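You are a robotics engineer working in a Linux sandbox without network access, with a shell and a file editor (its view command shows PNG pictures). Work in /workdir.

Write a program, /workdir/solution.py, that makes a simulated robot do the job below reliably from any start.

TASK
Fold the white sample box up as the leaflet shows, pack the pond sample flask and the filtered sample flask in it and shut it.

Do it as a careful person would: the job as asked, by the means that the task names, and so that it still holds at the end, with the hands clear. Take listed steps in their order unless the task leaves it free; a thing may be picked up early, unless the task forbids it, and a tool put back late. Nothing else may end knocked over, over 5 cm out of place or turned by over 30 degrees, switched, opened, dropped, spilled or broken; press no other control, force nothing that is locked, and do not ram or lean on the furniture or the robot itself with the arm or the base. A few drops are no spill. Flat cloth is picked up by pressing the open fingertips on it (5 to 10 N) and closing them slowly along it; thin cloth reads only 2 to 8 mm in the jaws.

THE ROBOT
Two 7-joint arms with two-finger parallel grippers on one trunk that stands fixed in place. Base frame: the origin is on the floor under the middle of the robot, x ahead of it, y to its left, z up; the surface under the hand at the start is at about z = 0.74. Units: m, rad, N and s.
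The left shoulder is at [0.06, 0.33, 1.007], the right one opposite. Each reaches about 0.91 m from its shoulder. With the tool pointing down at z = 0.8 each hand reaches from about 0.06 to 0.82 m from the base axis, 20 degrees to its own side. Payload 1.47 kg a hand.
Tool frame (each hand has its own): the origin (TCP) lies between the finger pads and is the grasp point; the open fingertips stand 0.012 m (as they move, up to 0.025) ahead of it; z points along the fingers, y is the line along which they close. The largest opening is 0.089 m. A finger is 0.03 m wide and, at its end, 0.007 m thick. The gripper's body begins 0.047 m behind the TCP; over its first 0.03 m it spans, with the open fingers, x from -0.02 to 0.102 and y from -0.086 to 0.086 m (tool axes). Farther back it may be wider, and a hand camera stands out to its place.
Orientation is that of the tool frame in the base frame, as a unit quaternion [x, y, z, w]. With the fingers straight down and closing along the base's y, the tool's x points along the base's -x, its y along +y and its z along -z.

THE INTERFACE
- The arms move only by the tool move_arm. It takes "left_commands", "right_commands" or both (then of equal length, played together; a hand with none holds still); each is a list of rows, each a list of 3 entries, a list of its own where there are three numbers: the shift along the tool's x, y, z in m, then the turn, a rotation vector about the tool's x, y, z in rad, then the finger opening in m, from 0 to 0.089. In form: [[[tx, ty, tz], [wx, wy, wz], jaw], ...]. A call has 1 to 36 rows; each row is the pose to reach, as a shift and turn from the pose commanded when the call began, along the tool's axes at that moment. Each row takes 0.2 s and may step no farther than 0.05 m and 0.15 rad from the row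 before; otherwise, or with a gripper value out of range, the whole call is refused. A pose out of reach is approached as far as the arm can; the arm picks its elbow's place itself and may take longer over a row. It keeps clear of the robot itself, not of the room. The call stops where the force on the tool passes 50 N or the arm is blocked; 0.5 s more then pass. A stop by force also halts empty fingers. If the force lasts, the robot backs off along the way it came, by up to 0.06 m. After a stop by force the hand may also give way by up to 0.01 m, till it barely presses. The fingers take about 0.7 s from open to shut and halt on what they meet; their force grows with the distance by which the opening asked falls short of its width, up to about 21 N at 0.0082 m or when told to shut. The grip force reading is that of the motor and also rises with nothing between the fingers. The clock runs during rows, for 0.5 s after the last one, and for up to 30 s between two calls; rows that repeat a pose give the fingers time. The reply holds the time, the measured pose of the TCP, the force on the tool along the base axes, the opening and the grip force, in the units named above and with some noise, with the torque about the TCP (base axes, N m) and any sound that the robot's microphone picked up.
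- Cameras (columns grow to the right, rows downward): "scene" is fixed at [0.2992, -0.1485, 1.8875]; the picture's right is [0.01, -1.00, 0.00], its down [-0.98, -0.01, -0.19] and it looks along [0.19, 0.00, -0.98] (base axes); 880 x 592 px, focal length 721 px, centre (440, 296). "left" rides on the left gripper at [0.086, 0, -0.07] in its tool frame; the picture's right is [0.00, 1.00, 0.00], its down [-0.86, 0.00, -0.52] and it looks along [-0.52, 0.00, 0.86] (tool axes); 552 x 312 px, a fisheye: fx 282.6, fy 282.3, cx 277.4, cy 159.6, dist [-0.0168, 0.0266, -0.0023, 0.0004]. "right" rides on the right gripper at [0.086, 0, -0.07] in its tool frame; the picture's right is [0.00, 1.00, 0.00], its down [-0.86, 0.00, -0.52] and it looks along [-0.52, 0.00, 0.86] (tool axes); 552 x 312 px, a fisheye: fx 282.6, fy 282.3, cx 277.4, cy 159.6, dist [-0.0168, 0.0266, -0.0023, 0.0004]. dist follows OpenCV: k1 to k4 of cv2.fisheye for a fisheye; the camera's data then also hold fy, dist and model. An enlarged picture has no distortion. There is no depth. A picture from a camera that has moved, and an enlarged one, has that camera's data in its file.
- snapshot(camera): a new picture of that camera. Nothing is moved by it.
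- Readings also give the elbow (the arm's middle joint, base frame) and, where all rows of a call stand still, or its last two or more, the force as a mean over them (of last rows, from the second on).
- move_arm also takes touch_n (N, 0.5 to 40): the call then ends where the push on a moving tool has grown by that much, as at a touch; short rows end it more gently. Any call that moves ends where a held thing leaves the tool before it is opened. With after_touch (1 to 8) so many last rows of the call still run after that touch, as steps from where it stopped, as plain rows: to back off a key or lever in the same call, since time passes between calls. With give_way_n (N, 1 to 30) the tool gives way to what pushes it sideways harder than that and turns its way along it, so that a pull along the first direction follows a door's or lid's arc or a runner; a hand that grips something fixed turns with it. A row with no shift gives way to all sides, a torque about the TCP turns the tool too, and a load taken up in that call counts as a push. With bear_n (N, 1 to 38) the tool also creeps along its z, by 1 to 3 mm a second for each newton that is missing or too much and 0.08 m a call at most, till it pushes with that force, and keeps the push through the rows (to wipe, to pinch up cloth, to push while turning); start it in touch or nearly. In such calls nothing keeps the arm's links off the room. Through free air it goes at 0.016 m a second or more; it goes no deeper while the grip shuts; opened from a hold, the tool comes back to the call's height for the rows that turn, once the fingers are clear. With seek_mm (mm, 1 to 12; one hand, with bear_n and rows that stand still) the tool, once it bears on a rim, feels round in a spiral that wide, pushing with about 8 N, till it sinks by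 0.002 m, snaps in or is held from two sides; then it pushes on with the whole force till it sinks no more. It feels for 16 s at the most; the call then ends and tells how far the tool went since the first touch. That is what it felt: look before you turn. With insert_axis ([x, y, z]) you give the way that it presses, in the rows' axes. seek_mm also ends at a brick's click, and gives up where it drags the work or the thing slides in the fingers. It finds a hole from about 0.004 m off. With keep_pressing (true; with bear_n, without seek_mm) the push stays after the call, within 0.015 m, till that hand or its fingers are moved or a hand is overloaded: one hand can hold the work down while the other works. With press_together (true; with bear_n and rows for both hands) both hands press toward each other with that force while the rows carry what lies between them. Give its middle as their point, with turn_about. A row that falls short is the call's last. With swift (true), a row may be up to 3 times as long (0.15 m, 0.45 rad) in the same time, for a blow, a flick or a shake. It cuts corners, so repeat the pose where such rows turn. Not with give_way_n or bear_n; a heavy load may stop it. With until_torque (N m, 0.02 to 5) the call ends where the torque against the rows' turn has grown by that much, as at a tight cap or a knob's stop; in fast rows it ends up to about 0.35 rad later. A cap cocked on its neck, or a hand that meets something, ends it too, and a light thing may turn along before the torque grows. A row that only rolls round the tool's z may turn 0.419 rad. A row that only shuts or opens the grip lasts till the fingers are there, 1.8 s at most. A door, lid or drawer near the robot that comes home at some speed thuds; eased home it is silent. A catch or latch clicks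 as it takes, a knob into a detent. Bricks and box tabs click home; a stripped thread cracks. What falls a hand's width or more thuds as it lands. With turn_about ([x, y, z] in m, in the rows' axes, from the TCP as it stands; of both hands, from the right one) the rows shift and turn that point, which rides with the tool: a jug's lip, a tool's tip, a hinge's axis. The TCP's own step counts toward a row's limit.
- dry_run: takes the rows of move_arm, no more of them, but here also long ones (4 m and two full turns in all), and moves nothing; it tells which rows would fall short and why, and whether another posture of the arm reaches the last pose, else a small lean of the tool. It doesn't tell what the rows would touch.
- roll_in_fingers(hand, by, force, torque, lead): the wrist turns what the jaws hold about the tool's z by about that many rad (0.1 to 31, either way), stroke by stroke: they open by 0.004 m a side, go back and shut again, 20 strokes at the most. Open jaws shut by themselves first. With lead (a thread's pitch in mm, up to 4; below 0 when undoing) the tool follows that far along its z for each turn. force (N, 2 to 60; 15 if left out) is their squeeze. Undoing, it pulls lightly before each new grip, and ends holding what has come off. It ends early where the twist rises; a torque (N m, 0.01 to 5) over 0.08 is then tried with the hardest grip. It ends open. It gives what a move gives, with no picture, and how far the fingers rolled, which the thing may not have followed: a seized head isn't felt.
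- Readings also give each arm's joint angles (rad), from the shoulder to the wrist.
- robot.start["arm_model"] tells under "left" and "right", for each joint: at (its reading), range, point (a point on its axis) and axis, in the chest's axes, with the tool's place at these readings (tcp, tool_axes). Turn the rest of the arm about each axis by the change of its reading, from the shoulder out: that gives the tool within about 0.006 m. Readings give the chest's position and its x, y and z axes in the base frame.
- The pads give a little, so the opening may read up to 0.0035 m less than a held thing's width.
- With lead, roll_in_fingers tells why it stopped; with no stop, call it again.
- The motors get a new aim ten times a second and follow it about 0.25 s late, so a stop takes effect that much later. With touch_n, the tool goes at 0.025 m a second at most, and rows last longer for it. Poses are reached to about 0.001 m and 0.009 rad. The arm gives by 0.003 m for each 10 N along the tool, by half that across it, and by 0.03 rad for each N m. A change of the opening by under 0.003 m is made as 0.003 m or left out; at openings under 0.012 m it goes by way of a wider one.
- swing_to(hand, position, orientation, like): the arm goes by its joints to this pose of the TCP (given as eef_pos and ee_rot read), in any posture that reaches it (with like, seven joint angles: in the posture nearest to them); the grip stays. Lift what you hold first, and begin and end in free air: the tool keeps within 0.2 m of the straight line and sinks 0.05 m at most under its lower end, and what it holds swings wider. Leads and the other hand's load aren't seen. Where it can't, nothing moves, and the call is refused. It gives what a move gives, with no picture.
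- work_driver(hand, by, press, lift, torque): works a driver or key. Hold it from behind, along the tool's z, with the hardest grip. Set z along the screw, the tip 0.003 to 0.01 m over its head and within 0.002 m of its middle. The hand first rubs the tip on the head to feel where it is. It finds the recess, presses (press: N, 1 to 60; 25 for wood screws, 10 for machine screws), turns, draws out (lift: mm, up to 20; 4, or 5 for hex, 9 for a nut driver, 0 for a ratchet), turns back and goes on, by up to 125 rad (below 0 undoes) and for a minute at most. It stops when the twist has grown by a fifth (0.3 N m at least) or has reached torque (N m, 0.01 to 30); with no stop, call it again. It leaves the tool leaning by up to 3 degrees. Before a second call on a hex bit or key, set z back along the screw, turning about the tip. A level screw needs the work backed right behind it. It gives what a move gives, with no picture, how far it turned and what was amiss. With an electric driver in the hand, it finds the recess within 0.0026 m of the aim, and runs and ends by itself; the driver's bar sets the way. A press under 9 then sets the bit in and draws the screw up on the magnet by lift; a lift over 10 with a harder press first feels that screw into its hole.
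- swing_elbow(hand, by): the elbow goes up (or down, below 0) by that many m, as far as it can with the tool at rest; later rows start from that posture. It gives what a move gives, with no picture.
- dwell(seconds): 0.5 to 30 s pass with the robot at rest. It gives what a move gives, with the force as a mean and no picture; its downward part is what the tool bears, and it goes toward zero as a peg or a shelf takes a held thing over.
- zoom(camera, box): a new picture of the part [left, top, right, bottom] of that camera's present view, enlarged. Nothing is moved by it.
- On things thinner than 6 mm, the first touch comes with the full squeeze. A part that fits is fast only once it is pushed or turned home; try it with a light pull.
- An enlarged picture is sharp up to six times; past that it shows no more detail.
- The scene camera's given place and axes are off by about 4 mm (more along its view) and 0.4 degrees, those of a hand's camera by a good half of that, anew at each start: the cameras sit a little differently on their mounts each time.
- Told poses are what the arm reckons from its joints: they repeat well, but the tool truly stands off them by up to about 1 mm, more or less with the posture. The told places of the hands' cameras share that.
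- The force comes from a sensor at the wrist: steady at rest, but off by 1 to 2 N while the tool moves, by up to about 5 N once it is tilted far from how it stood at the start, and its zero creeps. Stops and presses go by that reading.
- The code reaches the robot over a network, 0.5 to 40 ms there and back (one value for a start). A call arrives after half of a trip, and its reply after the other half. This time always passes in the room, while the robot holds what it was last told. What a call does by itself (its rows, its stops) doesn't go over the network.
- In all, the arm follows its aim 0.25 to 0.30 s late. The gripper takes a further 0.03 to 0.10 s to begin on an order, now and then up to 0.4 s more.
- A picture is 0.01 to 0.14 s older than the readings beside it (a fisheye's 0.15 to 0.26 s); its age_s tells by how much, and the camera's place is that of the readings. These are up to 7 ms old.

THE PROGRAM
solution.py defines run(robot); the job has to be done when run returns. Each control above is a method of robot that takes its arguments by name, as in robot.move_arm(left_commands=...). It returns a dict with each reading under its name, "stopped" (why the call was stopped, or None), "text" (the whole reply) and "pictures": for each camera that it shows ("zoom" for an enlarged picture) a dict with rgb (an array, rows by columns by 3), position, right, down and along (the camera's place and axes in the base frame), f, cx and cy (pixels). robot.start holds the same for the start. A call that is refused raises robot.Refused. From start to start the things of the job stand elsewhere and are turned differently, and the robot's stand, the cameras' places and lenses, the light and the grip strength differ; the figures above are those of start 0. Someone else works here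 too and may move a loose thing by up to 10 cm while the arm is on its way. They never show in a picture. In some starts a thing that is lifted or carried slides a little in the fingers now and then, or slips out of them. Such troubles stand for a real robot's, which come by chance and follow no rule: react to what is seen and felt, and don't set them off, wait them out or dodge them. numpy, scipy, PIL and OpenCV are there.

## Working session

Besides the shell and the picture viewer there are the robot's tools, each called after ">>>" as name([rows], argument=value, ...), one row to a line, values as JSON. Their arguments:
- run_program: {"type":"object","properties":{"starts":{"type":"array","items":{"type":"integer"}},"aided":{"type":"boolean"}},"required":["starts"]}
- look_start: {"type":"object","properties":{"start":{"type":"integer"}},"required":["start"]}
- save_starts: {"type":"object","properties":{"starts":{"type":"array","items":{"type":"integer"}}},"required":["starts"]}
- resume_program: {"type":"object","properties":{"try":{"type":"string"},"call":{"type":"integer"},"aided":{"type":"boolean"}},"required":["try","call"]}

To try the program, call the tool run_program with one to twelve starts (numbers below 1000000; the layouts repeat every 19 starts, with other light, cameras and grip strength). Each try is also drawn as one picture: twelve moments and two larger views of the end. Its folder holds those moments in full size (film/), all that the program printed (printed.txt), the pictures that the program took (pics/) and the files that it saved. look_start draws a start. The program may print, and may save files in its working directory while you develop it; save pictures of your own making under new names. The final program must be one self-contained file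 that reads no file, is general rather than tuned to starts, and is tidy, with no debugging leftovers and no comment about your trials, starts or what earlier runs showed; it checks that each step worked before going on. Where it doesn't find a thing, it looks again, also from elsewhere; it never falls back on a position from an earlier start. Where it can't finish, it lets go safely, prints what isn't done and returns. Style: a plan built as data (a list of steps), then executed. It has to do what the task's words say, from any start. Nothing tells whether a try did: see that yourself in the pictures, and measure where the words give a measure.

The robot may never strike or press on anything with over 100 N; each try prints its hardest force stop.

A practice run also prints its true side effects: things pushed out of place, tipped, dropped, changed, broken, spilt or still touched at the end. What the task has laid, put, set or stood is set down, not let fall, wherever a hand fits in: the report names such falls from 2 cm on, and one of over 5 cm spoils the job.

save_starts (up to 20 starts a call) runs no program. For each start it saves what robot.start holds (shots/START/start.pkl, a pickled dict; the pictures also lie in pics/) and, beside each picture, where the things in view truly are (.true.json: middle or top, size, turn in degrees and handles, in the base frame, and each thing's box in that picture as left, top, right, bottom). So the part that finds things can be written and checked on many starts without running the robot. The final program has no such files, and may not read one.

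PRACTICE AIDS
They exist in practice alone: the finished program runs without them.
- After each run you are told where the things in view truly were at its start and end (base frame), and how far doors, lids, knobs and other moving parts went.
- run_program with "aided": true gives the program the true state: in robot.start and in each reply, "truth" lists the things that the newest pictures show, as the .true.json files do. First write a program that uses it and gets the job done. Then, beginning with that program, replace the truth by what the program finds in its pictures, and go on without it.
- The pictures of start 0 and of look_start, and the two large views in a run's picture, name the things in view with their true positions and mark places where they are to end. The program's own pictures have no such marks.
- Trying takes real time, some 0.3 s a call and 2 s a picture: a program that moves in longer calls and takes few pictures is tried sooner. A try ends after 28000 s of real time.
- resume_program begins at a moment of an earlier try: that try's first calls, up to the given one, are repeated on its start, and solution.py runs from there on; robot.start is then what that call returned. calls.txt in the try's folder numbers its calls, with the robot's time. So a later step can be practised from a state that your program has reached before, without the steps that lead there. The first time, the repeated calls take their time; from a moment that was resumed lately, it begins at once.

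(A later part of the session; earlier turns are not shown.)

View /workdir/m0.png

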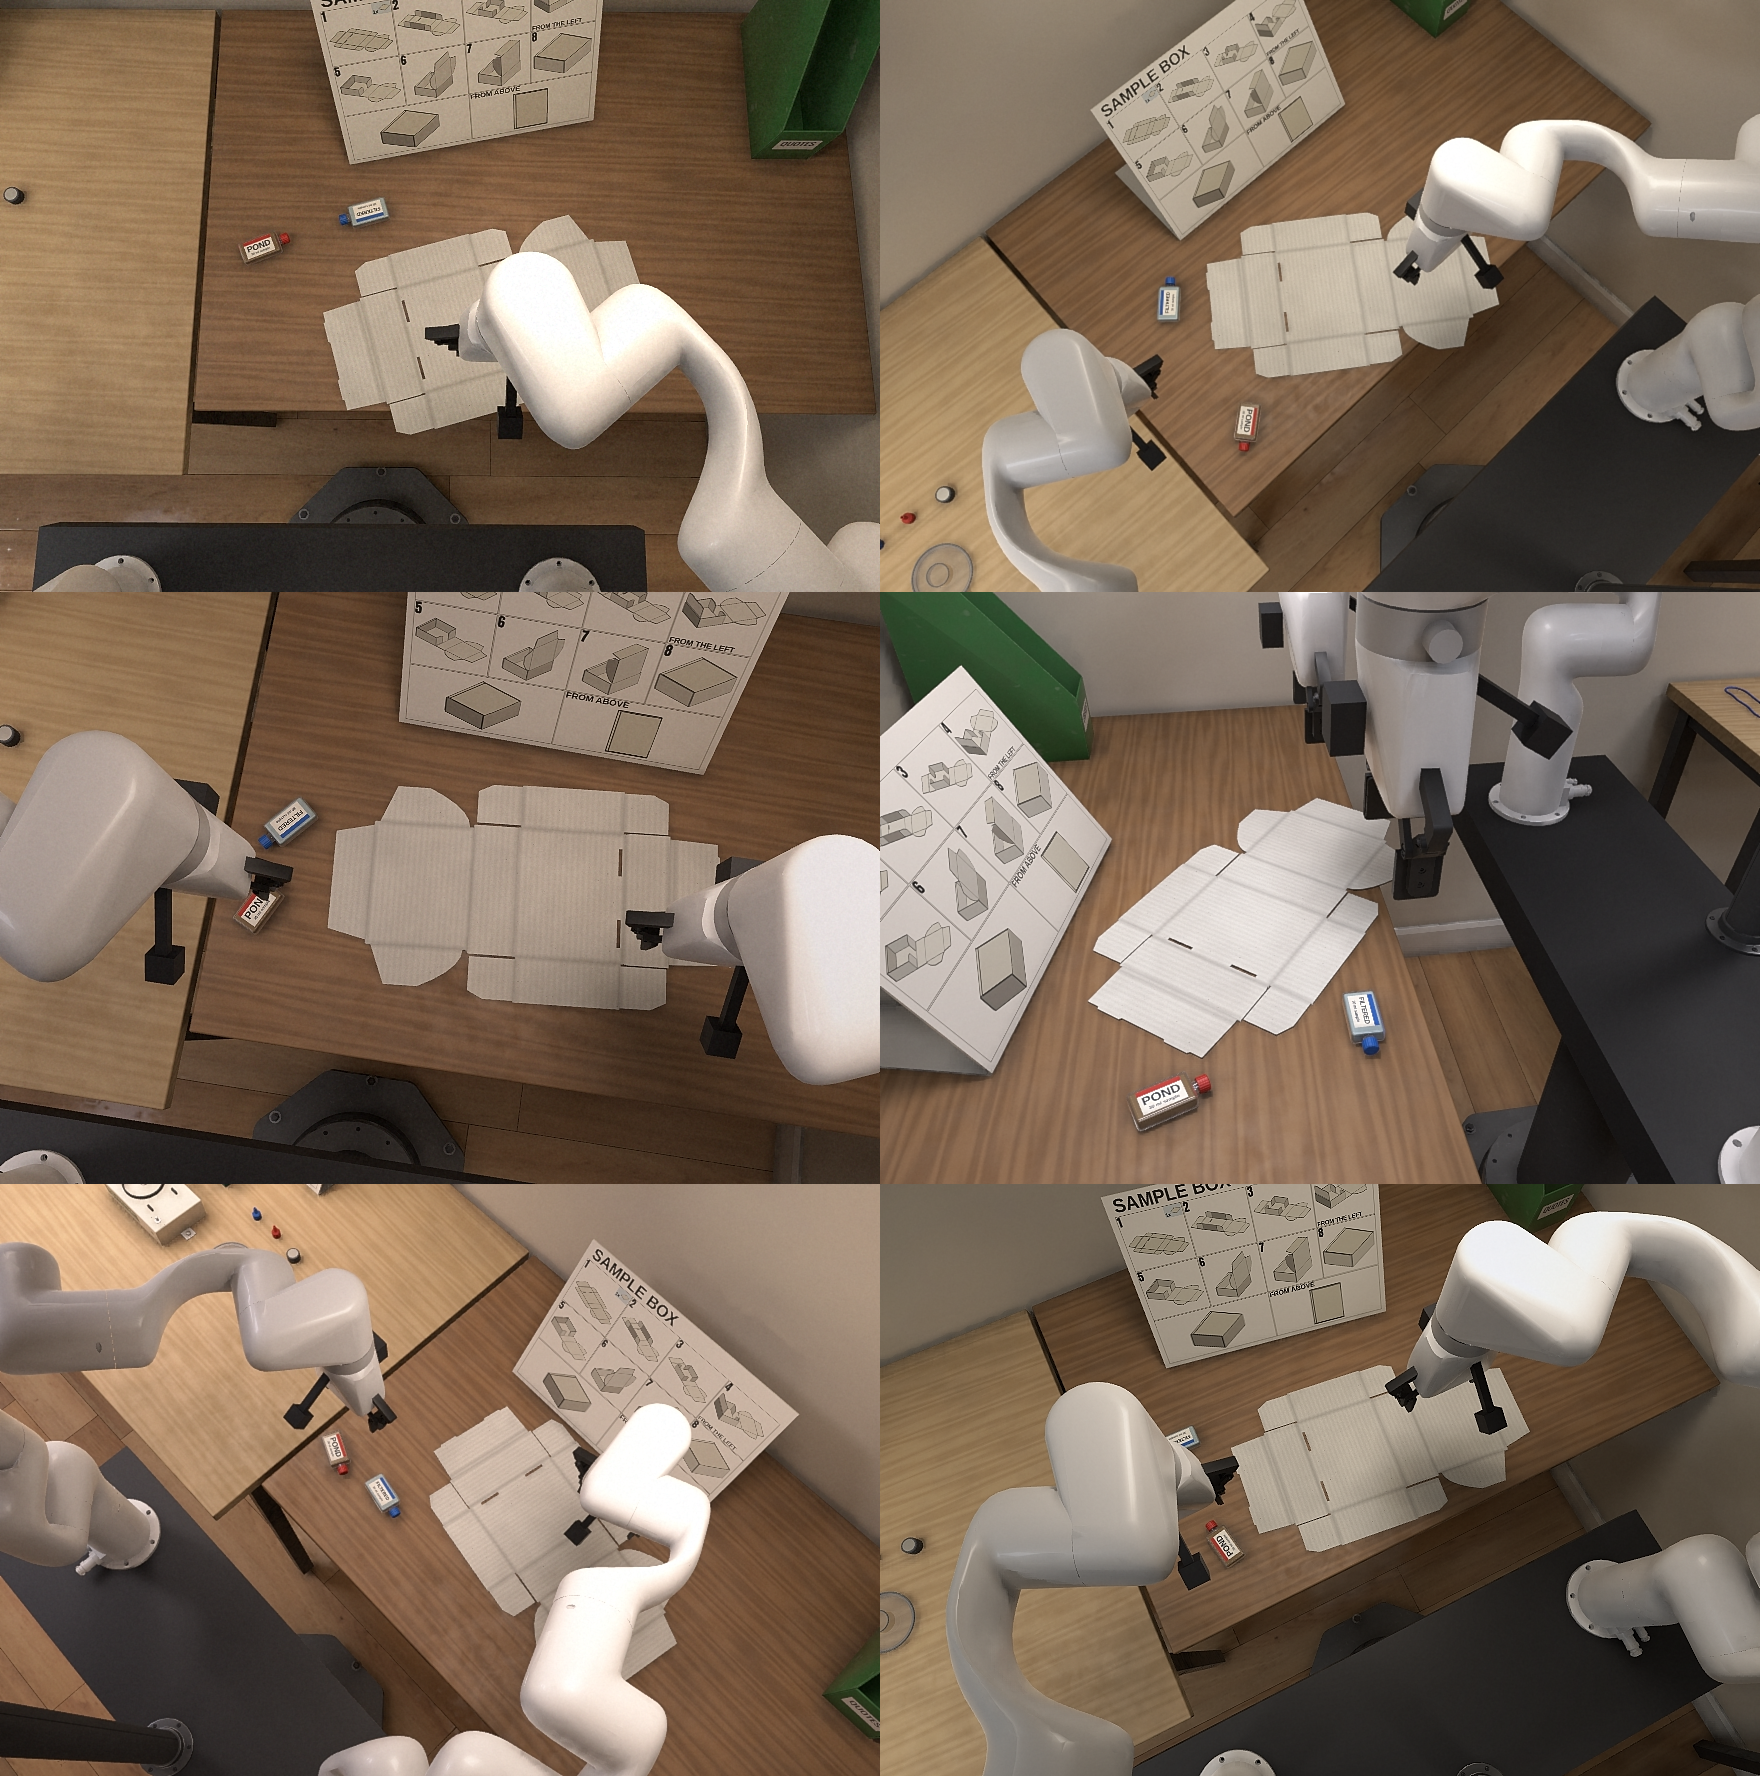

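View /workdir/m6.png

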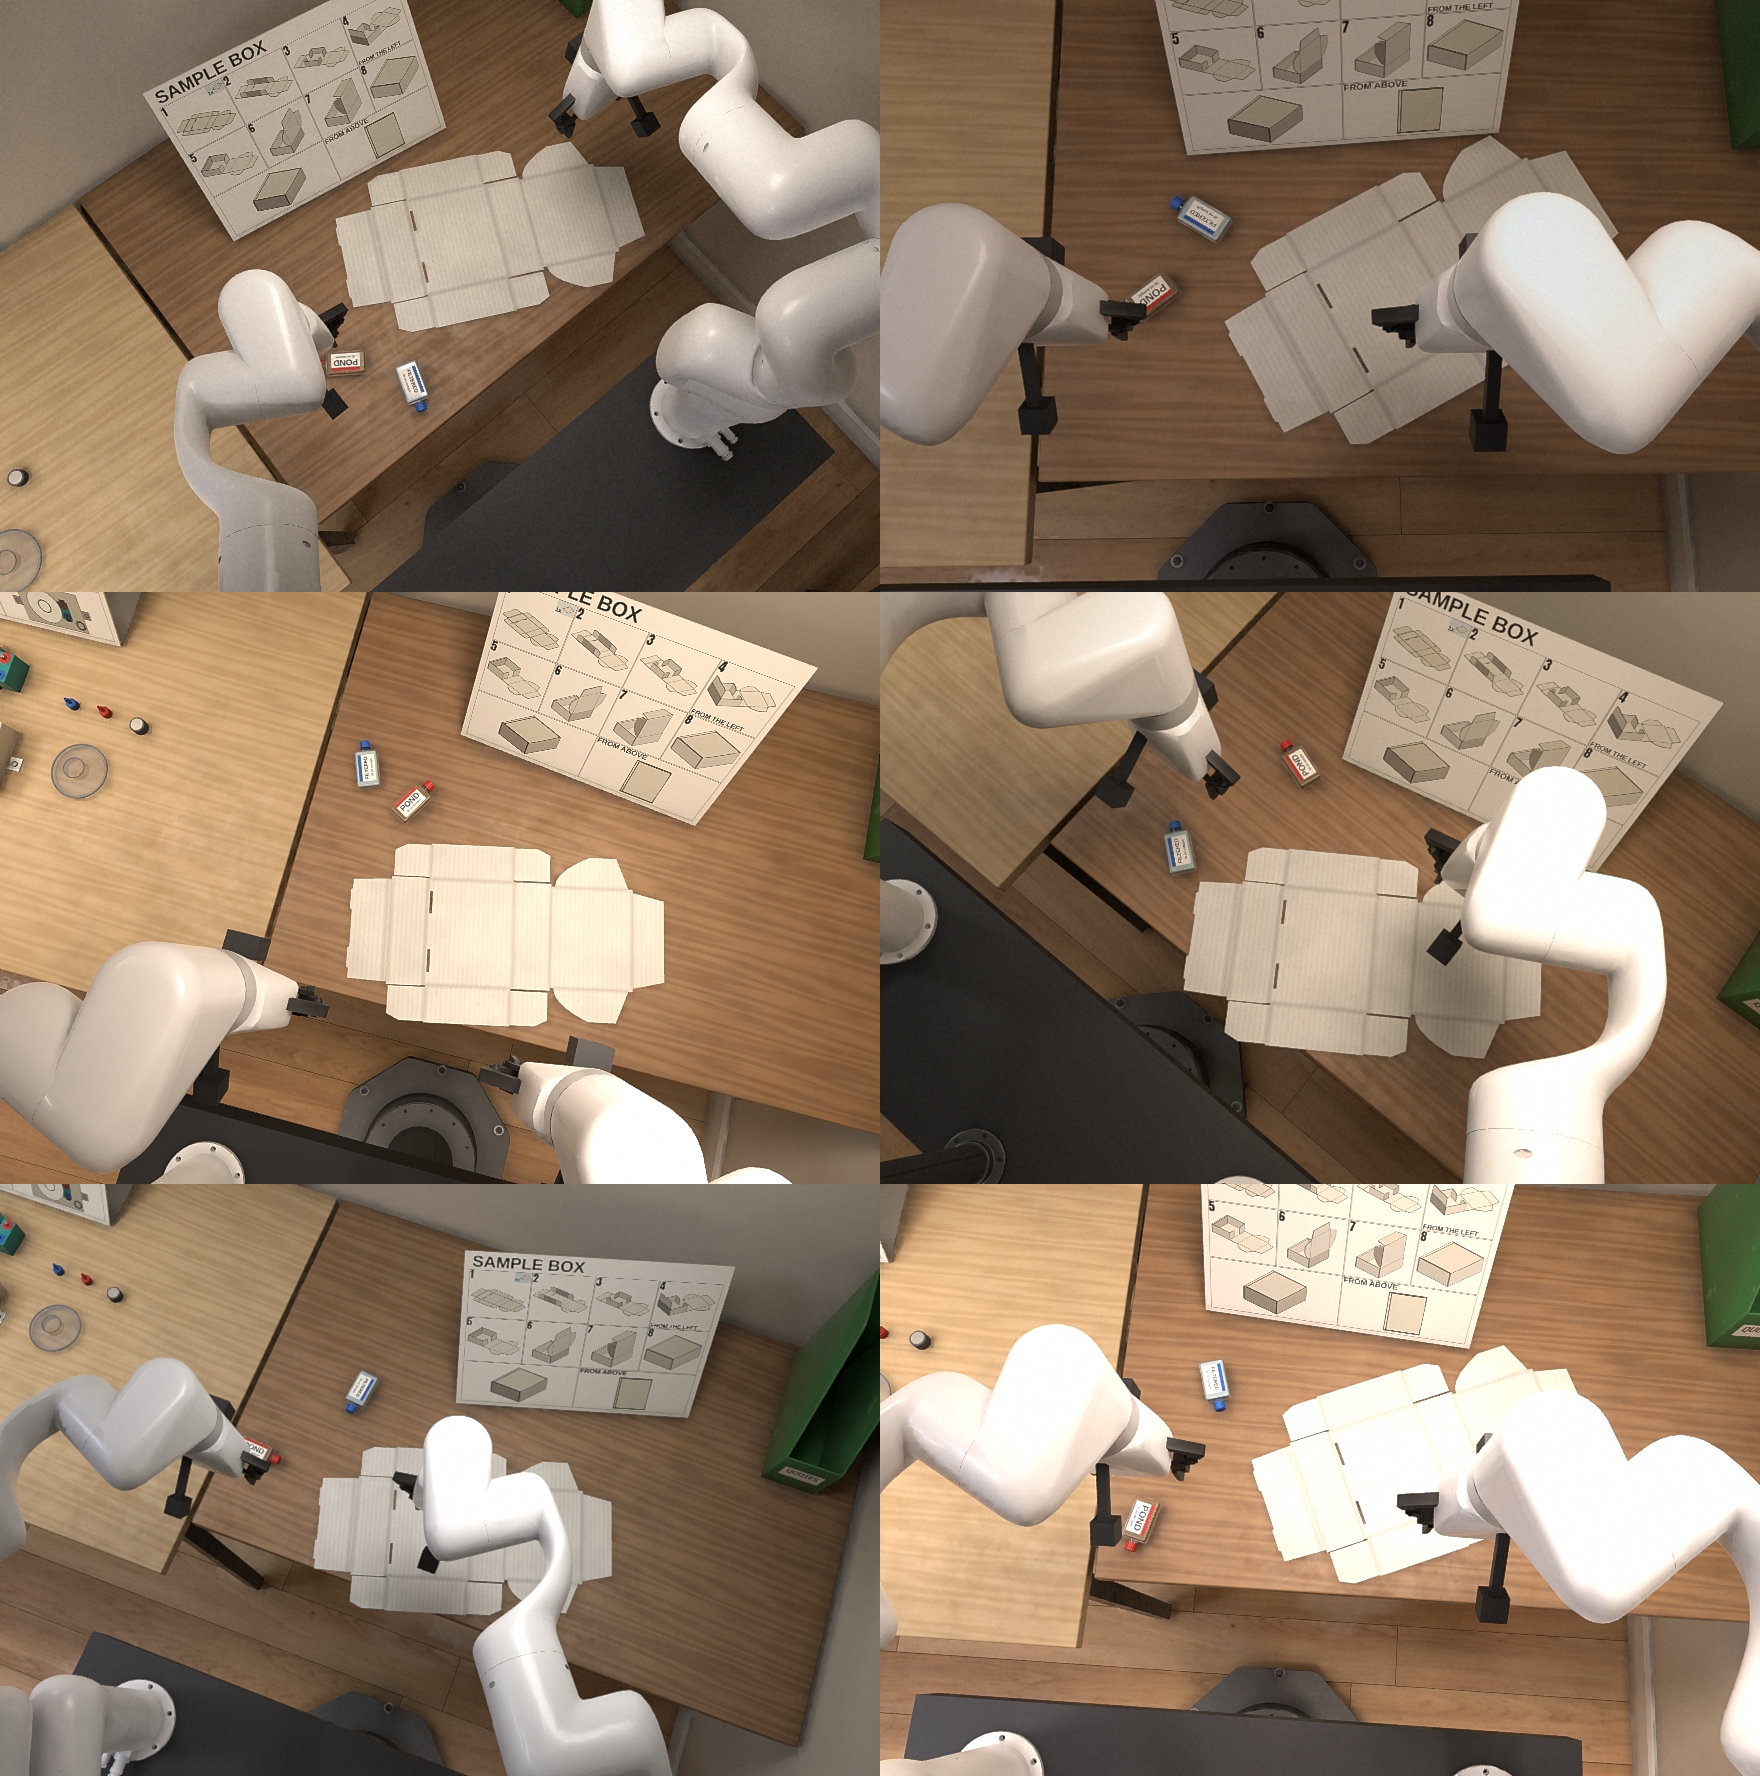

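View /workdir/m12.png

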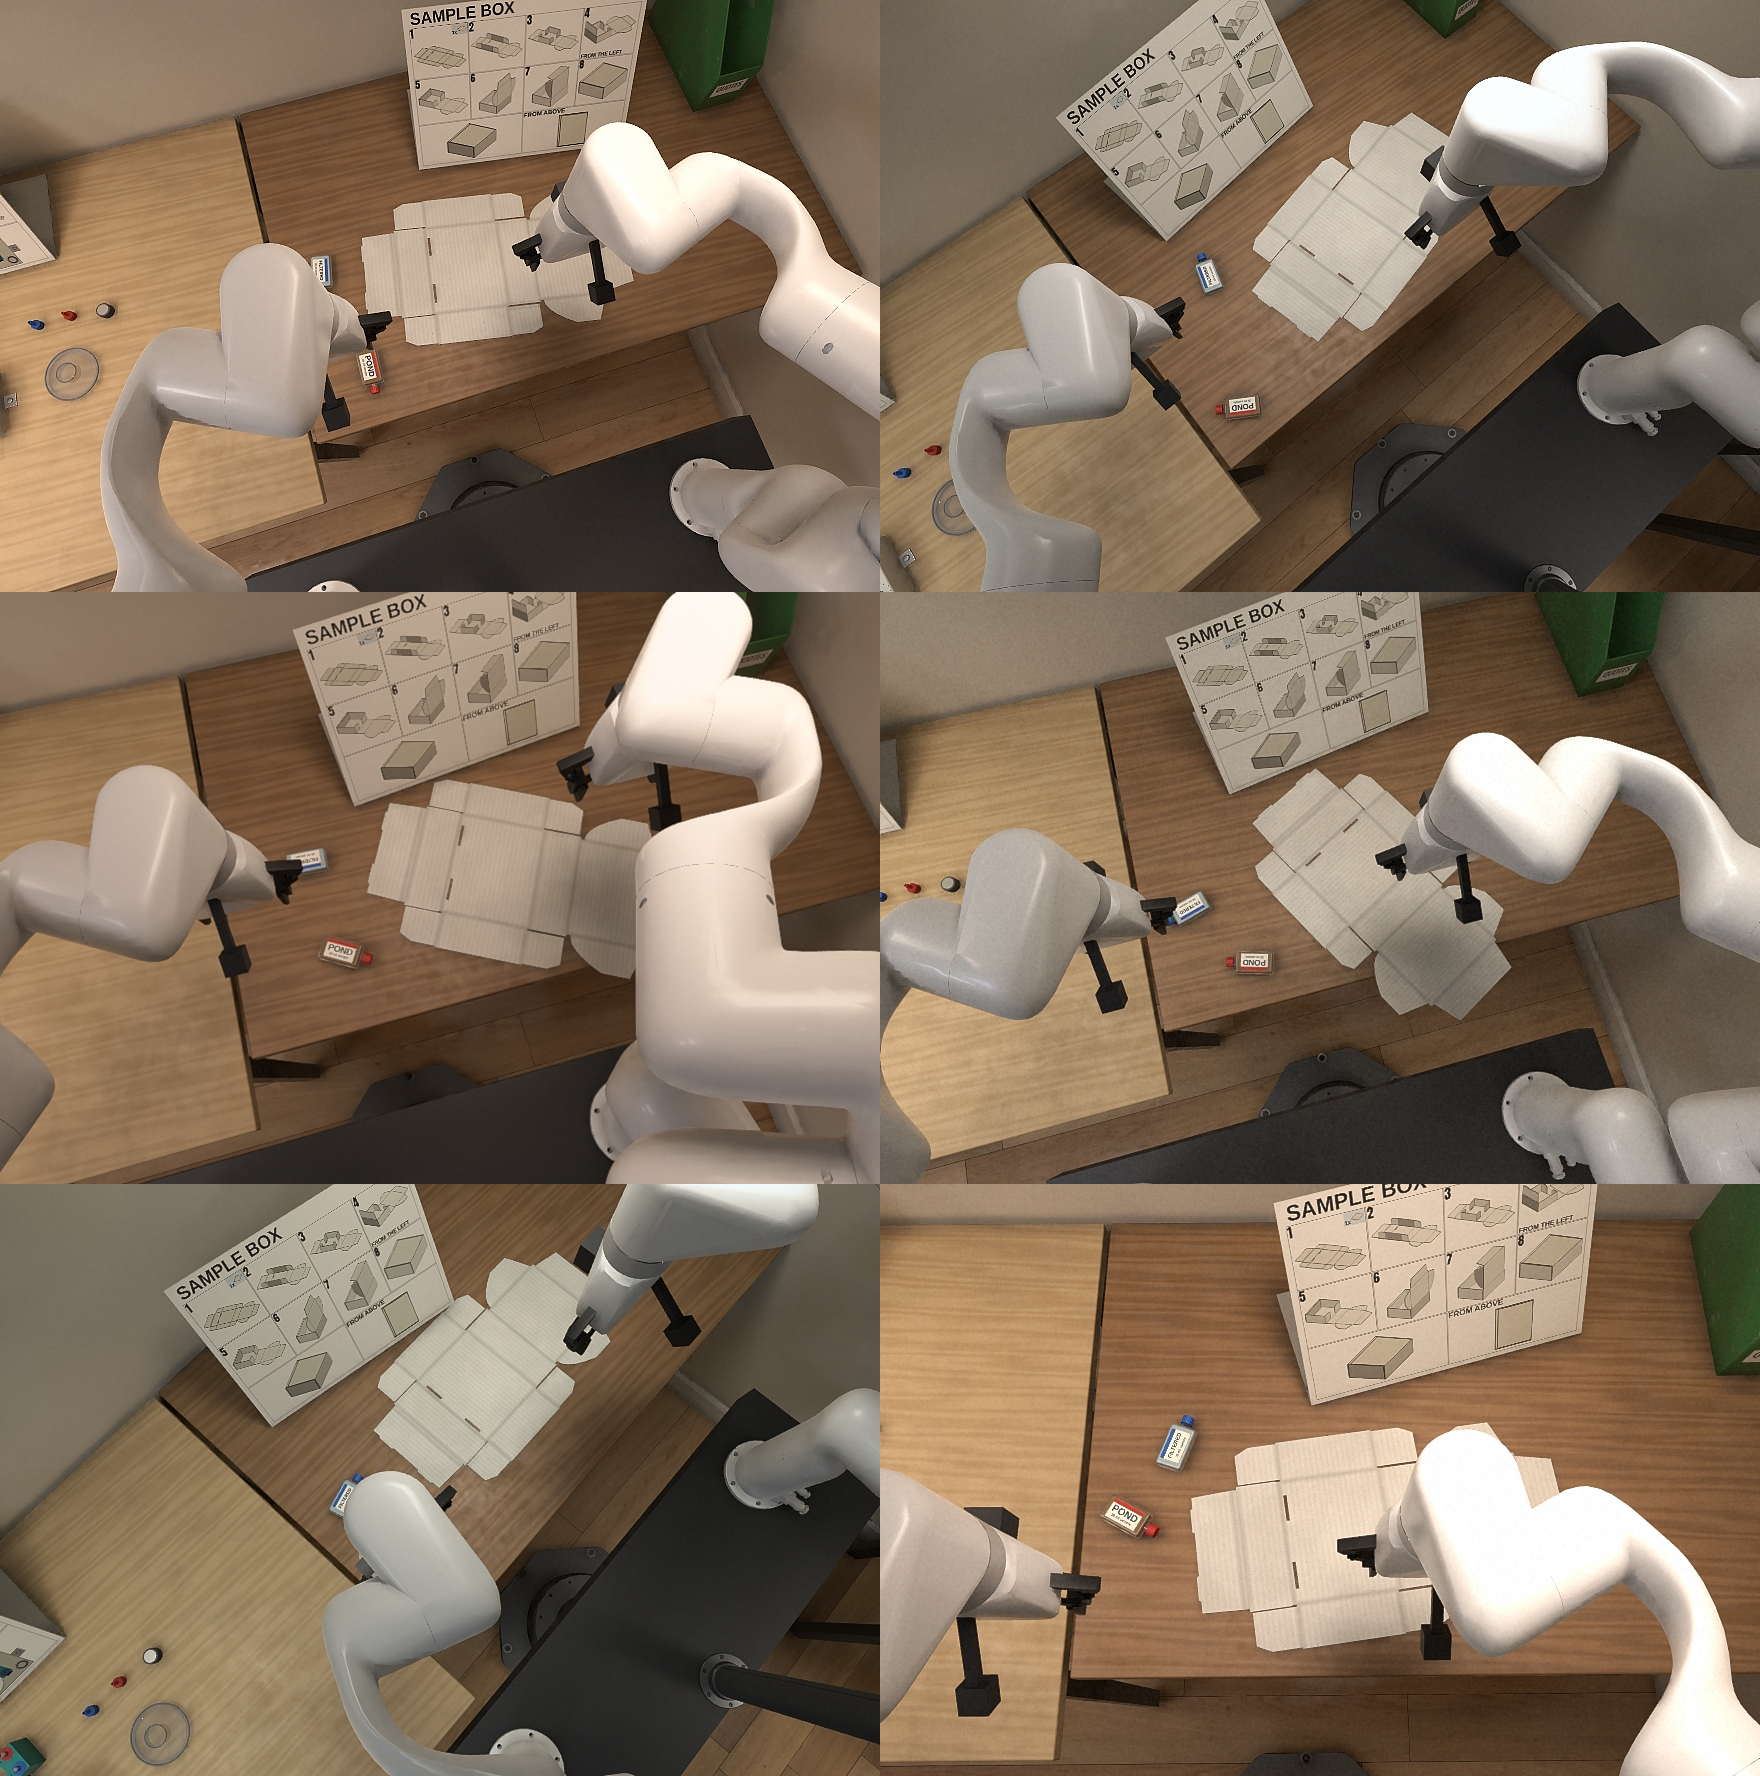

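```bash
cd /workdir; cat > solution.py <<'E'
import pickle, json
import numpy as np
from PIL import Image
def run(robot):
    print(json.dumps(robot.start.get('truth'),indent=0)[:200])
    pickle.dump(robot.start,open('start_aided.pkl','wb'))
    r=robot.zoom(camera='scene',box=[450,100,745,300])
    print(r['text'])
    print({k:v for k,v in r['pictures']['zoom'].items() if k!='rgb'}, r['pictures']['zoom']['rgb'].shape)
    r=robot.zoom(camera='scene',box=[455,135,600,235])
    r=robot.zoom(camera='scene',box=[590,135,735,235])
    r=robot.zoom(camera='right',box=[100,20,450,250])
    print({k:v for k,v in r['pictures']['zoom'].items() if k!='rgb'}, r['pictures']['zoom']['rgb'].shape)
    r=robot.move_arm(right_commands=[[[0,0,0],[0,0,0],0.089]])
    print(r['text']); print(r.keys(), r['pictures'].keys())
    r=robot.dwell(seconds=0.5)
    print(r['text']); print(r.keys())
    print(robot.dry_run(right_commands=[[[0,0,0.2],[0,0,0],0.089],[[-0.9,0,0.2],[0,0,0],0.089]]))
    print([m for m in dir(robot) if not m.startswith('_')])
E
python3 -c "
import json,numpy as np
acc={}
for s in range(19):
  for cam in ['scene','left','right']:
    t=json.load(open(f'shots/{s}/pics/000_{cam}.true.json'))
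    d={x['name']:x for x in t['things']}
    if 'white sample box' not in d: continue
    b=d['white sample box']; c=np.array(b['centre'][:2])
    if 'white sample box left side' in d and 'white sample box right side' in d:
        v=np.array(d['white sample box right side']['centre'][:2])-d['white sample box left side']['centre'][:2]; a=np.arctan2(v[1],v[0])
    else: continue
    R=np.array([[np.cos(a),np.sin(a)],[-np.sin(a),np.cos(a)]])
    for k,v in d.items():
        if 'pivot' in v:
            acc.setdefault(k,[]).append(np.r_[R@(np.array(v['centre'][:2])-c),R@(np.array(v['pivot'][:2])-c),R@np.array(v['axis'][:2]),R@(np.array(v['handles'][0][:2])-c) if 'handles' in v else [0,0],v['shut_open']])
np.set_printoptions(precision=4,suppress=True,linewidth=200)
for k,v in acc.items(): print(k[17:].ljust(18),len(v),np.mean(v,0))
"
```

```text
right side         51 [ 0.1164  0.0002  0.0866  0.0001 -0.0001 -0.9993  0.      0.     90.      0.    ]
right back ear     48 [ 0.1161  0.0977  0.1168  0.0682  0.9991  0.0001  0.1119  0.1202 90.      0.    ]
back wall          51 [ 0.0001  0.1013 -0.0001  0.0717  0.9993 -0.0001  0.      0.     90.      0.    ]
right front ear    45 [ 0.116  -0.0975  0.1169 -0.068  -0.9996  0.0001  0.1118 -0.12   90.      0.    ]
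front wall         48 [-0.0001 -0.1012  0.     -0.0715 -0.9995  0.0003  0.      0.     90.      0.    ]
right lid wing     48 [ 0.1041  0.2008  0.082   0.1975  0.0001 -0.9991  0.1252  0.2153 90.      0.    ]
wall top           45 [ 0.     -0.1342  0.0002 -0.1305 -0.9997 -0.0005  0.      0.     90.      0.    ]
lid                51 [-0.0002  0.1973  0.      0.1307  0.9993 -0.0001  0.      0.     90.      0.    ]
left side          51 [-0.1161  0.0002 -0.0864  0.      0.0001  0.9993  0.      0.     90.      0.    ]
left back ear      48 [-0.116   0.0978 -0.1167  0.0684  0.9993  0.0001 -0.1045  0.1202 90.      0.    ]
inner wall         33 [ 0.0001 -0.1665  0.     -0.1374 -0.9997  0.0004 -0.0001 -0.1876 90.      0.    ]
left front ear     30 [-0.1162 -0.0976 -0.1167 -0.0682 -0.9998  0.0007 -0.1045 -0.1201 90.      0.    ]
lid flap           33 [ 0.      0.2887 -0.0001  0.2636  0.999   0.0001 -0.      0.3068 90.      0.    ]
left lid wing      27 [-0.1041  0.2004 -0.082   0.1972 -0.      0.9988 -0.1249  0.2153 90.      0.    ]
```

>>> run_program(starts=[10], aided=true)

```text
start 10: the program ran to its end; ended at 2 s after 7 calls; force stops 0; side effects: none; picture: runs/002_start10/film.png
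truly, at the start (base frame, m): white sample box middle [0.524, -0.006, 0.741], turned -163.0 degrees; pond sample flask middle [0.548, 0.328, 0.749], turned -94.0 degrees; white sample box inside top [0.524, -0.007, 0.743], turned -163.0 degrees; filtered sample flask middle [0.714, 0.202, 0.749], turned 174.0 degrees; white sample box back wall middle [0.553, -0.102, 0.741], turned to -0.0 degrees (shut 90.0, open 0.0); white sample box right side middle [0.413, -0.04, 0.741], turned to -0.0 degrees (shut 90.0, open 0.0); white sample box right back ear middle [0.441, -0.133, 0.741], turned to 0.0 degrees (shut 90.0, open 0.0); white sample box inner wall middle [0.475, 0.154, 0.741], turned to -0.0 degrees (shut 90.0, open 0.0); white sample box front wall middle [0.494, 0.091, 0.741], turned to -0.0 degrees (shut 90.0, open 0.0); white sample box wall top middle [0.484, 0.123, 0.741], turned to -0.0 degrees (shut 90.0, open 0.0); white sample box right front ear middle [0.384, 0.054, 0.741], turned to -0.0 degrees (shut 90.0, open 0.0); white sample box left side middle [0.635, 0.028, 0.741], turned to -0.0 degrees (shut 90.0, open 0.0); white sample box lid middle [0.582, -0.194, 0.741], turned to -0.0 degrees (shut 90.0, open 0.0); white sample box left back ear middle [0.663, -0.065, 0.741], turned to 0.0 degrees (shut 90.0, open 0.0); white sample box right lid wing middle [0.483, -0.228, 0.741], turned to 0.0 degrees (shut 90.0, open 0.0); white sample box left front ear middle [0.606, 0.122, 0.741], turned to -0.0 degrees (shut 90.0, open 0.0)
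truly, at the end (base frame, m): white sample box middle [0.524, -0.006, 0.741], turned -163.0 degrees; pond sample flask middle [0.548, 0.328, 0.749], turned -94.0 degrees; white sample box inside top [0.524, -0.007, 0.743], turned -163.0 degrees; filtered sample flask middle [0.714, 0.202, 0.749], turned 174.0 degrees; white sample box back wall middle [0.553, -0.102, 0.741], turned to -0.0 degrees (shut 90.0, open 0.0); white sample box right side middle [0.413, -0.04, 0.741], turned to -0.0 degrees (shut 90.0, open 0.0); white sample box right back ear middle [0.441, -0.133, 0.741], turned to 0.0 degrees (shut 90.0, open 0.0); white sample box inner wall middle [0.475, 0.154, 0.741], turned to -0.0 degrees (shut 90.0, open 0.0); white sample box front wall middle [0.494, 0.091, 0.741], turned to -0.0 degrees (shut 90.0, open 0.0); white sample box wall top middle [0.484, 0.123, 0.741], turned to -0.0 degrees (shut 90.0, open 0.0); white sample box right front ear middle [0.384, 0.054, 0.741], turned to -0.0 degrees (shut 90.0, open 0.0); white sample box left side middle [0.635, 0.028, 0.741], turned to -0.0 degrees (shut 90.0, open 0.0); white sample box lid middle [0.582, -0.194, 0.741], turned to -0.0 degrees (shut 90.0, open 0.0); white sample box left back ear middle [0.663, -0.065, 0.741], turned to 0.0 degrees (shut 90.0, open 0.0); white sample box right lid wing middle [0.483, -0.228, 0.741], turned to 0.0 degrees (shut 90.0, open 0.0); white sample box left front ear middle [0.606, 0.122, 0.741], turned to -0.0 degrees (shut 90.0, open 0.0)
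truly, parts that move: white sample box back wall turns from 90 (shut) to 0 (open) degrees: -0 at the start, -0 to -0 on the way, -0 at the end; white sample box right side turns from 90 (shut) to 0 (open) degrees: -0 at the start, -0 to -0 on the way, -0 at the end; white sample box right back ear turns from 90 (shut) to 0 (open) degrees: 0 at the start, 0 to 0 on the way, 0 at the end; white sample box inner wall turns from 90 (shut) to 0 (open) degrees: -0 at the start, -0 to -0 on the way, -0 at the end; white sample box front wall turns from 90 (shut) to 0 (open) degrees: -0 at the start, -0 to -0 on the way, -0 at the end; white sample box wall top turns from 90 (shut) to 0 (open) degrees: -0 at the start, -0 to -0 on the way, -0 at the end; white sample box right front ear turns from 90 (shut) to 0 (open) degrees: -0 at the start, -0 to -0 on the way, -0 at the end; white sample box left side turns from 90 (shut) to 0 (open) degrees: -0 at the start, -0 to -0 on the way, -0 at the end
02, 0.741], 'moves': 'turns', 'axis': [-0.96, -0.29, 0.0], 'pivot': [0.545, -0.074, 0.741], 'now': -0.0, 'shut_open': [90.0, 0.0]}, {'name': 'white sample box right side', 'centre': [0.413, -0.04, 0.741], 'moves': 'turns', 'axis': [-0.29, 0.96, 0.0], 'pivot': [0.441, -0.031, 0.741], 'now': -0.0, 'shut_open': [90.0, 0.0]}, {'name': 'white sample box right back ear', 'centre': [0.441, -0.133, 0.741], 'handles': [[0.452, -0.153, 0.741]], 'moves': 'turns', 'axis': [-0.96, -0.29, 0.0], 'pivot': [0.432, -0.105, 0.741], 'now': 0.0, 'shut_open': [90.0, 0.0]}, {'name': 'white sample box inner wall', 'centre': [0.475, 0.154, 0.741], 'handles': [[0.469, 0.174, 0.741]], 'moves': 'turns', 'axis': [0.96, 0.29, 0.0], 'pivot': [0.483, 0.126, 0.741], 'now': -0.0, 'shut_open': [90.0, 0.0]}, {'name':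 'white sample box front wall', 'centre': [0.494, 0.091, 0.741], 'moves': 'turns', 'axis': [0.96, 0.29, 0.0], 'pivot': [0.503, 0.063, 0.741], 'now': -0.0, 'shut_open': [90.0, 0.0]}, {'name': 'white sample box wall top', 'centre': [0.484, 0.123, 0.741], 'moves': 'turns', 'axis': [0.96, 0.29, 0.0], 'pivot': [0.485, 0.119, 0.741], 'now': -0.0, 'shut_open': [90.0, 0.0]}, {'name': 'white sample box right front ear', 'centre': [0.384, 0.054, 0.741], 'handles': [[0.382, 0.076, 0.741]], 'moves': 'turns', 'axis': [0.96, 0.29, 0.0], 'pivot': [0.392, 0.025, 0.741], 'now': -0.0, 'shut_open': [90.0, 0.0]}, {'name': 'white sample box left side', 'centre': [0.635, 0.028, 0.741], 'moves': 'turns', 'axis': [0.29, -0.96, 0.0], 'pivot': [0.606, 0.02, 0.741], 'now': -0.0, 'shut_open': [90.0, 0.0]}, {'name': 'white sample box lid', 'centre': [0.582, -0.194, 0.741], 'moves': 'turns', 'axis': [-0.96, -0.29, 0.0], 'pivot': [0.562, -0.13, 0.741], 'now': -0.0, 'shut_open': [90.0, 0.0]}, {'name': 'white sample box left back ear', 'centre': [0.663, -0.065, 0.741], 'handles': [[0.659, -0.09, 0.741]], 'moves': 'turns', 'axis': [-0.96, -0.29, 0.0], 'pivot': [0.655, -0.037, 0.741], 'now': 0.0, 'shut_open': [90.0, 0.0]}, {'name': 'white sample box right lid wing', 'centre': [0.483, -0.228, 0.741], 'handles': [[0.467, -0.248, 0.741]], 'moves': 'turns', 'axis': [-0.29, 0.96, 0.0], 'pivot': [0.503, -0.218, 0.741], 'now': 0.0, 'shut_open': [90.0, 0.0]}, {'name': 'white sample box left front ear', 'centre': [0.606, 0.122, 0.741], 'handles': [[0.588, 0.14, 0.741]], 'moves': 'turns', 'axis': [0.96, 0.29, 0.0], 'pivot': [0.615, 0.094, 0.741], 'now': -0.0, 'shut_open': [90.0, 0.0]}], 'pictures': {}}
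['Refused', 'start']
```

```bash
cd /workdir; ls -R runs/002_start10; cut -c1-700 runs/002_start10/printed.txt | head -90; cat runs/002_start10/calls.txt
```

```text
runs/002_start10:
calls.txt
film
film.png
pics
printed.txt
solution.py
start_aided.pkl

runs/002_start10/film:
00_0s.png
01_0s.png
02_0s.png
03_0s.png
04_0s.png
05_0s.png
06_2s.png
07_2s.png
08_2s.png
09_2s.png
10_2s.png
11_2s.png

runs/002_start10/pics:
000_left.json
000_left.png
000_right.json
000_right.png
000_scene.json
000_scene.png
001_zoom.json
001_zoom.png
002_zoom.json
002_zoom.png
003_zoom.json
003_zoom.png
004_zoom.json
004_zoom.png
[
{
"name": "white sample box",
"centre": [
0.524,
-0.006,
0.741
],
"size": [
0.173,
0.143,
0.003
],
"yaw": -163.0,
"tilt": 0,
"foot_top_z": [
0.74,
0.743
]
},
{
"name": "pond sample flask",
"centre":
2.96 times; it has an f, cx and cy of its own
{'position': array([ 0.229 , -0.1354,  2.1169]), 'right': array([ 0.3486, -0.9373,  0.    ]), 'down': array([-0.9005, -0.3349, -0.2773]), 'along': array([ 0.2599,  0.0967, -0.9608]), 'f': 2407.2, 'cx': -26.2, 'cy': 580.2, 'age_s': 0.08} (592, 880, 3)
{'position': array([ 0.4137, -0.0526,  1.0923]), 'right': array([-0.0017,  1.    , -0.0011]), 'down': array([0.8568, 0.002 , 0.5156]), 'along': array([ 0.5156,  0.    , -0.8568]), 'f': 347.9, 'cx': 280.9, 'cy': 319.1, 'age_s': 0.215} (552, 552, 3)
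time: 0.9
left_eef_pos: [0.4542, 0.2803, 1.0137]
left_ee_rot: [0.0, 1.0, 0.0, -0.001]
left_wrist_force: [0.0, 0.1, 0.1]
left_mean force: [0.01, 0.01, 0.04]
left_moment: [-0.01, 0.01, 0.0]
left_finger_gap: 0.0888
left_grasp_force: 0.1
left_joint angles: [1.168, -0.457, -0.883, 2.168, -0.361, 1.295, -2.7]
left_elbow: [0.0579, 0.4369, 1.2851]
right_eef_pos: [0.4992, -0.0528, 1.0226]
right_ee_rot: [-0.001, 1.0, -0.001, 0.0]
right_wrist_force: [0.0, 0.1, 0.0]
right_mean force: [0.04, 0.05, 0.01]
right_moment: [-0.01, 0.0, 0.0]
right_finger_gap: 0.0888
right_grasp_force: 0.1
right_joint angles: [0.187, 0.152, 0.408, 1.71, -0.065, 1.293, -2.534]
right_elbow: [0.1469, -0.2919, 1.2889]
right joints allow a turn about the tool's z of: [5.585, -0.524]
chest position: [0.0001, -0.0, 1.007]
chest axes: [[1.0, 0.0, 0.0], [0.0, 1.0, 0.0], [0.0, 0.0, 1.0]]
dict_keys(['stopped', 'text', 'time', 'left_eef_pos', 'left_ee_rot', 'left_wrist_force', 'left_mean force', 'left_moment', 'left_finger_gap', 'left_grasp_force', 'left_joint angles', 'left_elbow', 'right_eef_pos', 'right_ee_rot', 'right_wrist_force', 'right_mean force', 'right_moment', 'right_finger_gap', 'right_grasp_force', 'right_joint angles', 'right_elbow', "right joints allow a turn about the tool's z of", 'chest position', 'chest axes', 'truth', 'pictures']) dict_keys([])
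time: 1.9
left_eef_pos: [0.4542, 0.2803, 1.0137]
left_ee_rot: [0.0, 1.0, 0.0, -0.001]
left_wrist_force: [0.2, -0.1, 0.0]
left_mean force: [0.02, 0.0, 0.05]
left_moment: [0.01, 0.02, 0.0]
left_finger_gap: 0.0888
left_grasp_force: 0.1
left_joint angles: [1.168, -0.457, -0.883, 2.168, -0.361, 1.295, -2.7]
left_elbow: [0.0579, 0.4369, 1.2851]
right_eef_pos: [0.4993, -0.0526, 1.0226]
right_ee_rot: [-0.001, 1.0, -0.001, 0.0]
right_wrist_force: [0.2, 0.0, 0.0]
right_mean force: [0.05, 0.01, 0.01]
right_moment: [0.0, 0.03, 0.0]
right_finger_gap: 0.0888
right_grasp_force: 0.1
right_joint angles: [0.187, 0.154, 0.41, 1.709, -0.065, 1.293, -2.534]
right_elbow: [0.1469, -0.2919, 1.2889]
chest position: [0.0001, -0.0, 1.007]
chest axes: [[1.0, 0.0, 0.0], [0.0, 1.0, 0.0], [0.0, 0.0, 1.0]]
dict_keys(['stopped', 'text', 'time', 'left_eef_pos', 'left_ee_rot', 'left_wrist_force', 'left_mean force', 'left_moment', 'left_finger_gap', 'left_grasp_force', 'left_joint angles', 'left_elbow', 'right_eef_pos', 'right_ee_rot', 'right_wrist_force', 'right_mean force', 'right_moment', 'right_finger_gap', 'right_grasp_force', 'right_joint angles', 'right_elbow', 'chest position', 'chest axes', 'truth', 'pictures'])
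{'stopped': None, 'text': 'right hand would fall short: row 2 (row 2: the arm is stretched; short by 0.674 m and 0.0 rad; no clear posture reaches the last pose from here)', 'right hand would fall short': 'row 2 (row 2: the arm is stretched; short by 0.674 m and 0.0 rad; no clear posture reaches the last pose from here)', 'truth': [{'name': 'white sample box', 'centre': [0.524, -0.006, 0.741], 'size': [0.173, 0.143, 0.003], 'yaw': -163.0, 'tilt': 0, 'foot_top_z': [0.74, 0.743]}, {'name': 'pond sample flask', 'centre': [0.548, 0.328, 0.749], 'size': [0.081, 0.038, 0.018], 'yaw': -94.0, 'tilt': 0, 'foot_top_z': [0.74, 0.758]}, {'name': 'white sample box inside', 'top': [0.524, -0.007, 0.743], 
['Refused', 'start']
1 0.0 s zoom
2 0.1 s zoom
3 0.1 s zoom
4 0.1 s zoom
5 0.9 s move_arm
6 1.9 s dwell
7 1.9 s dry_run
```

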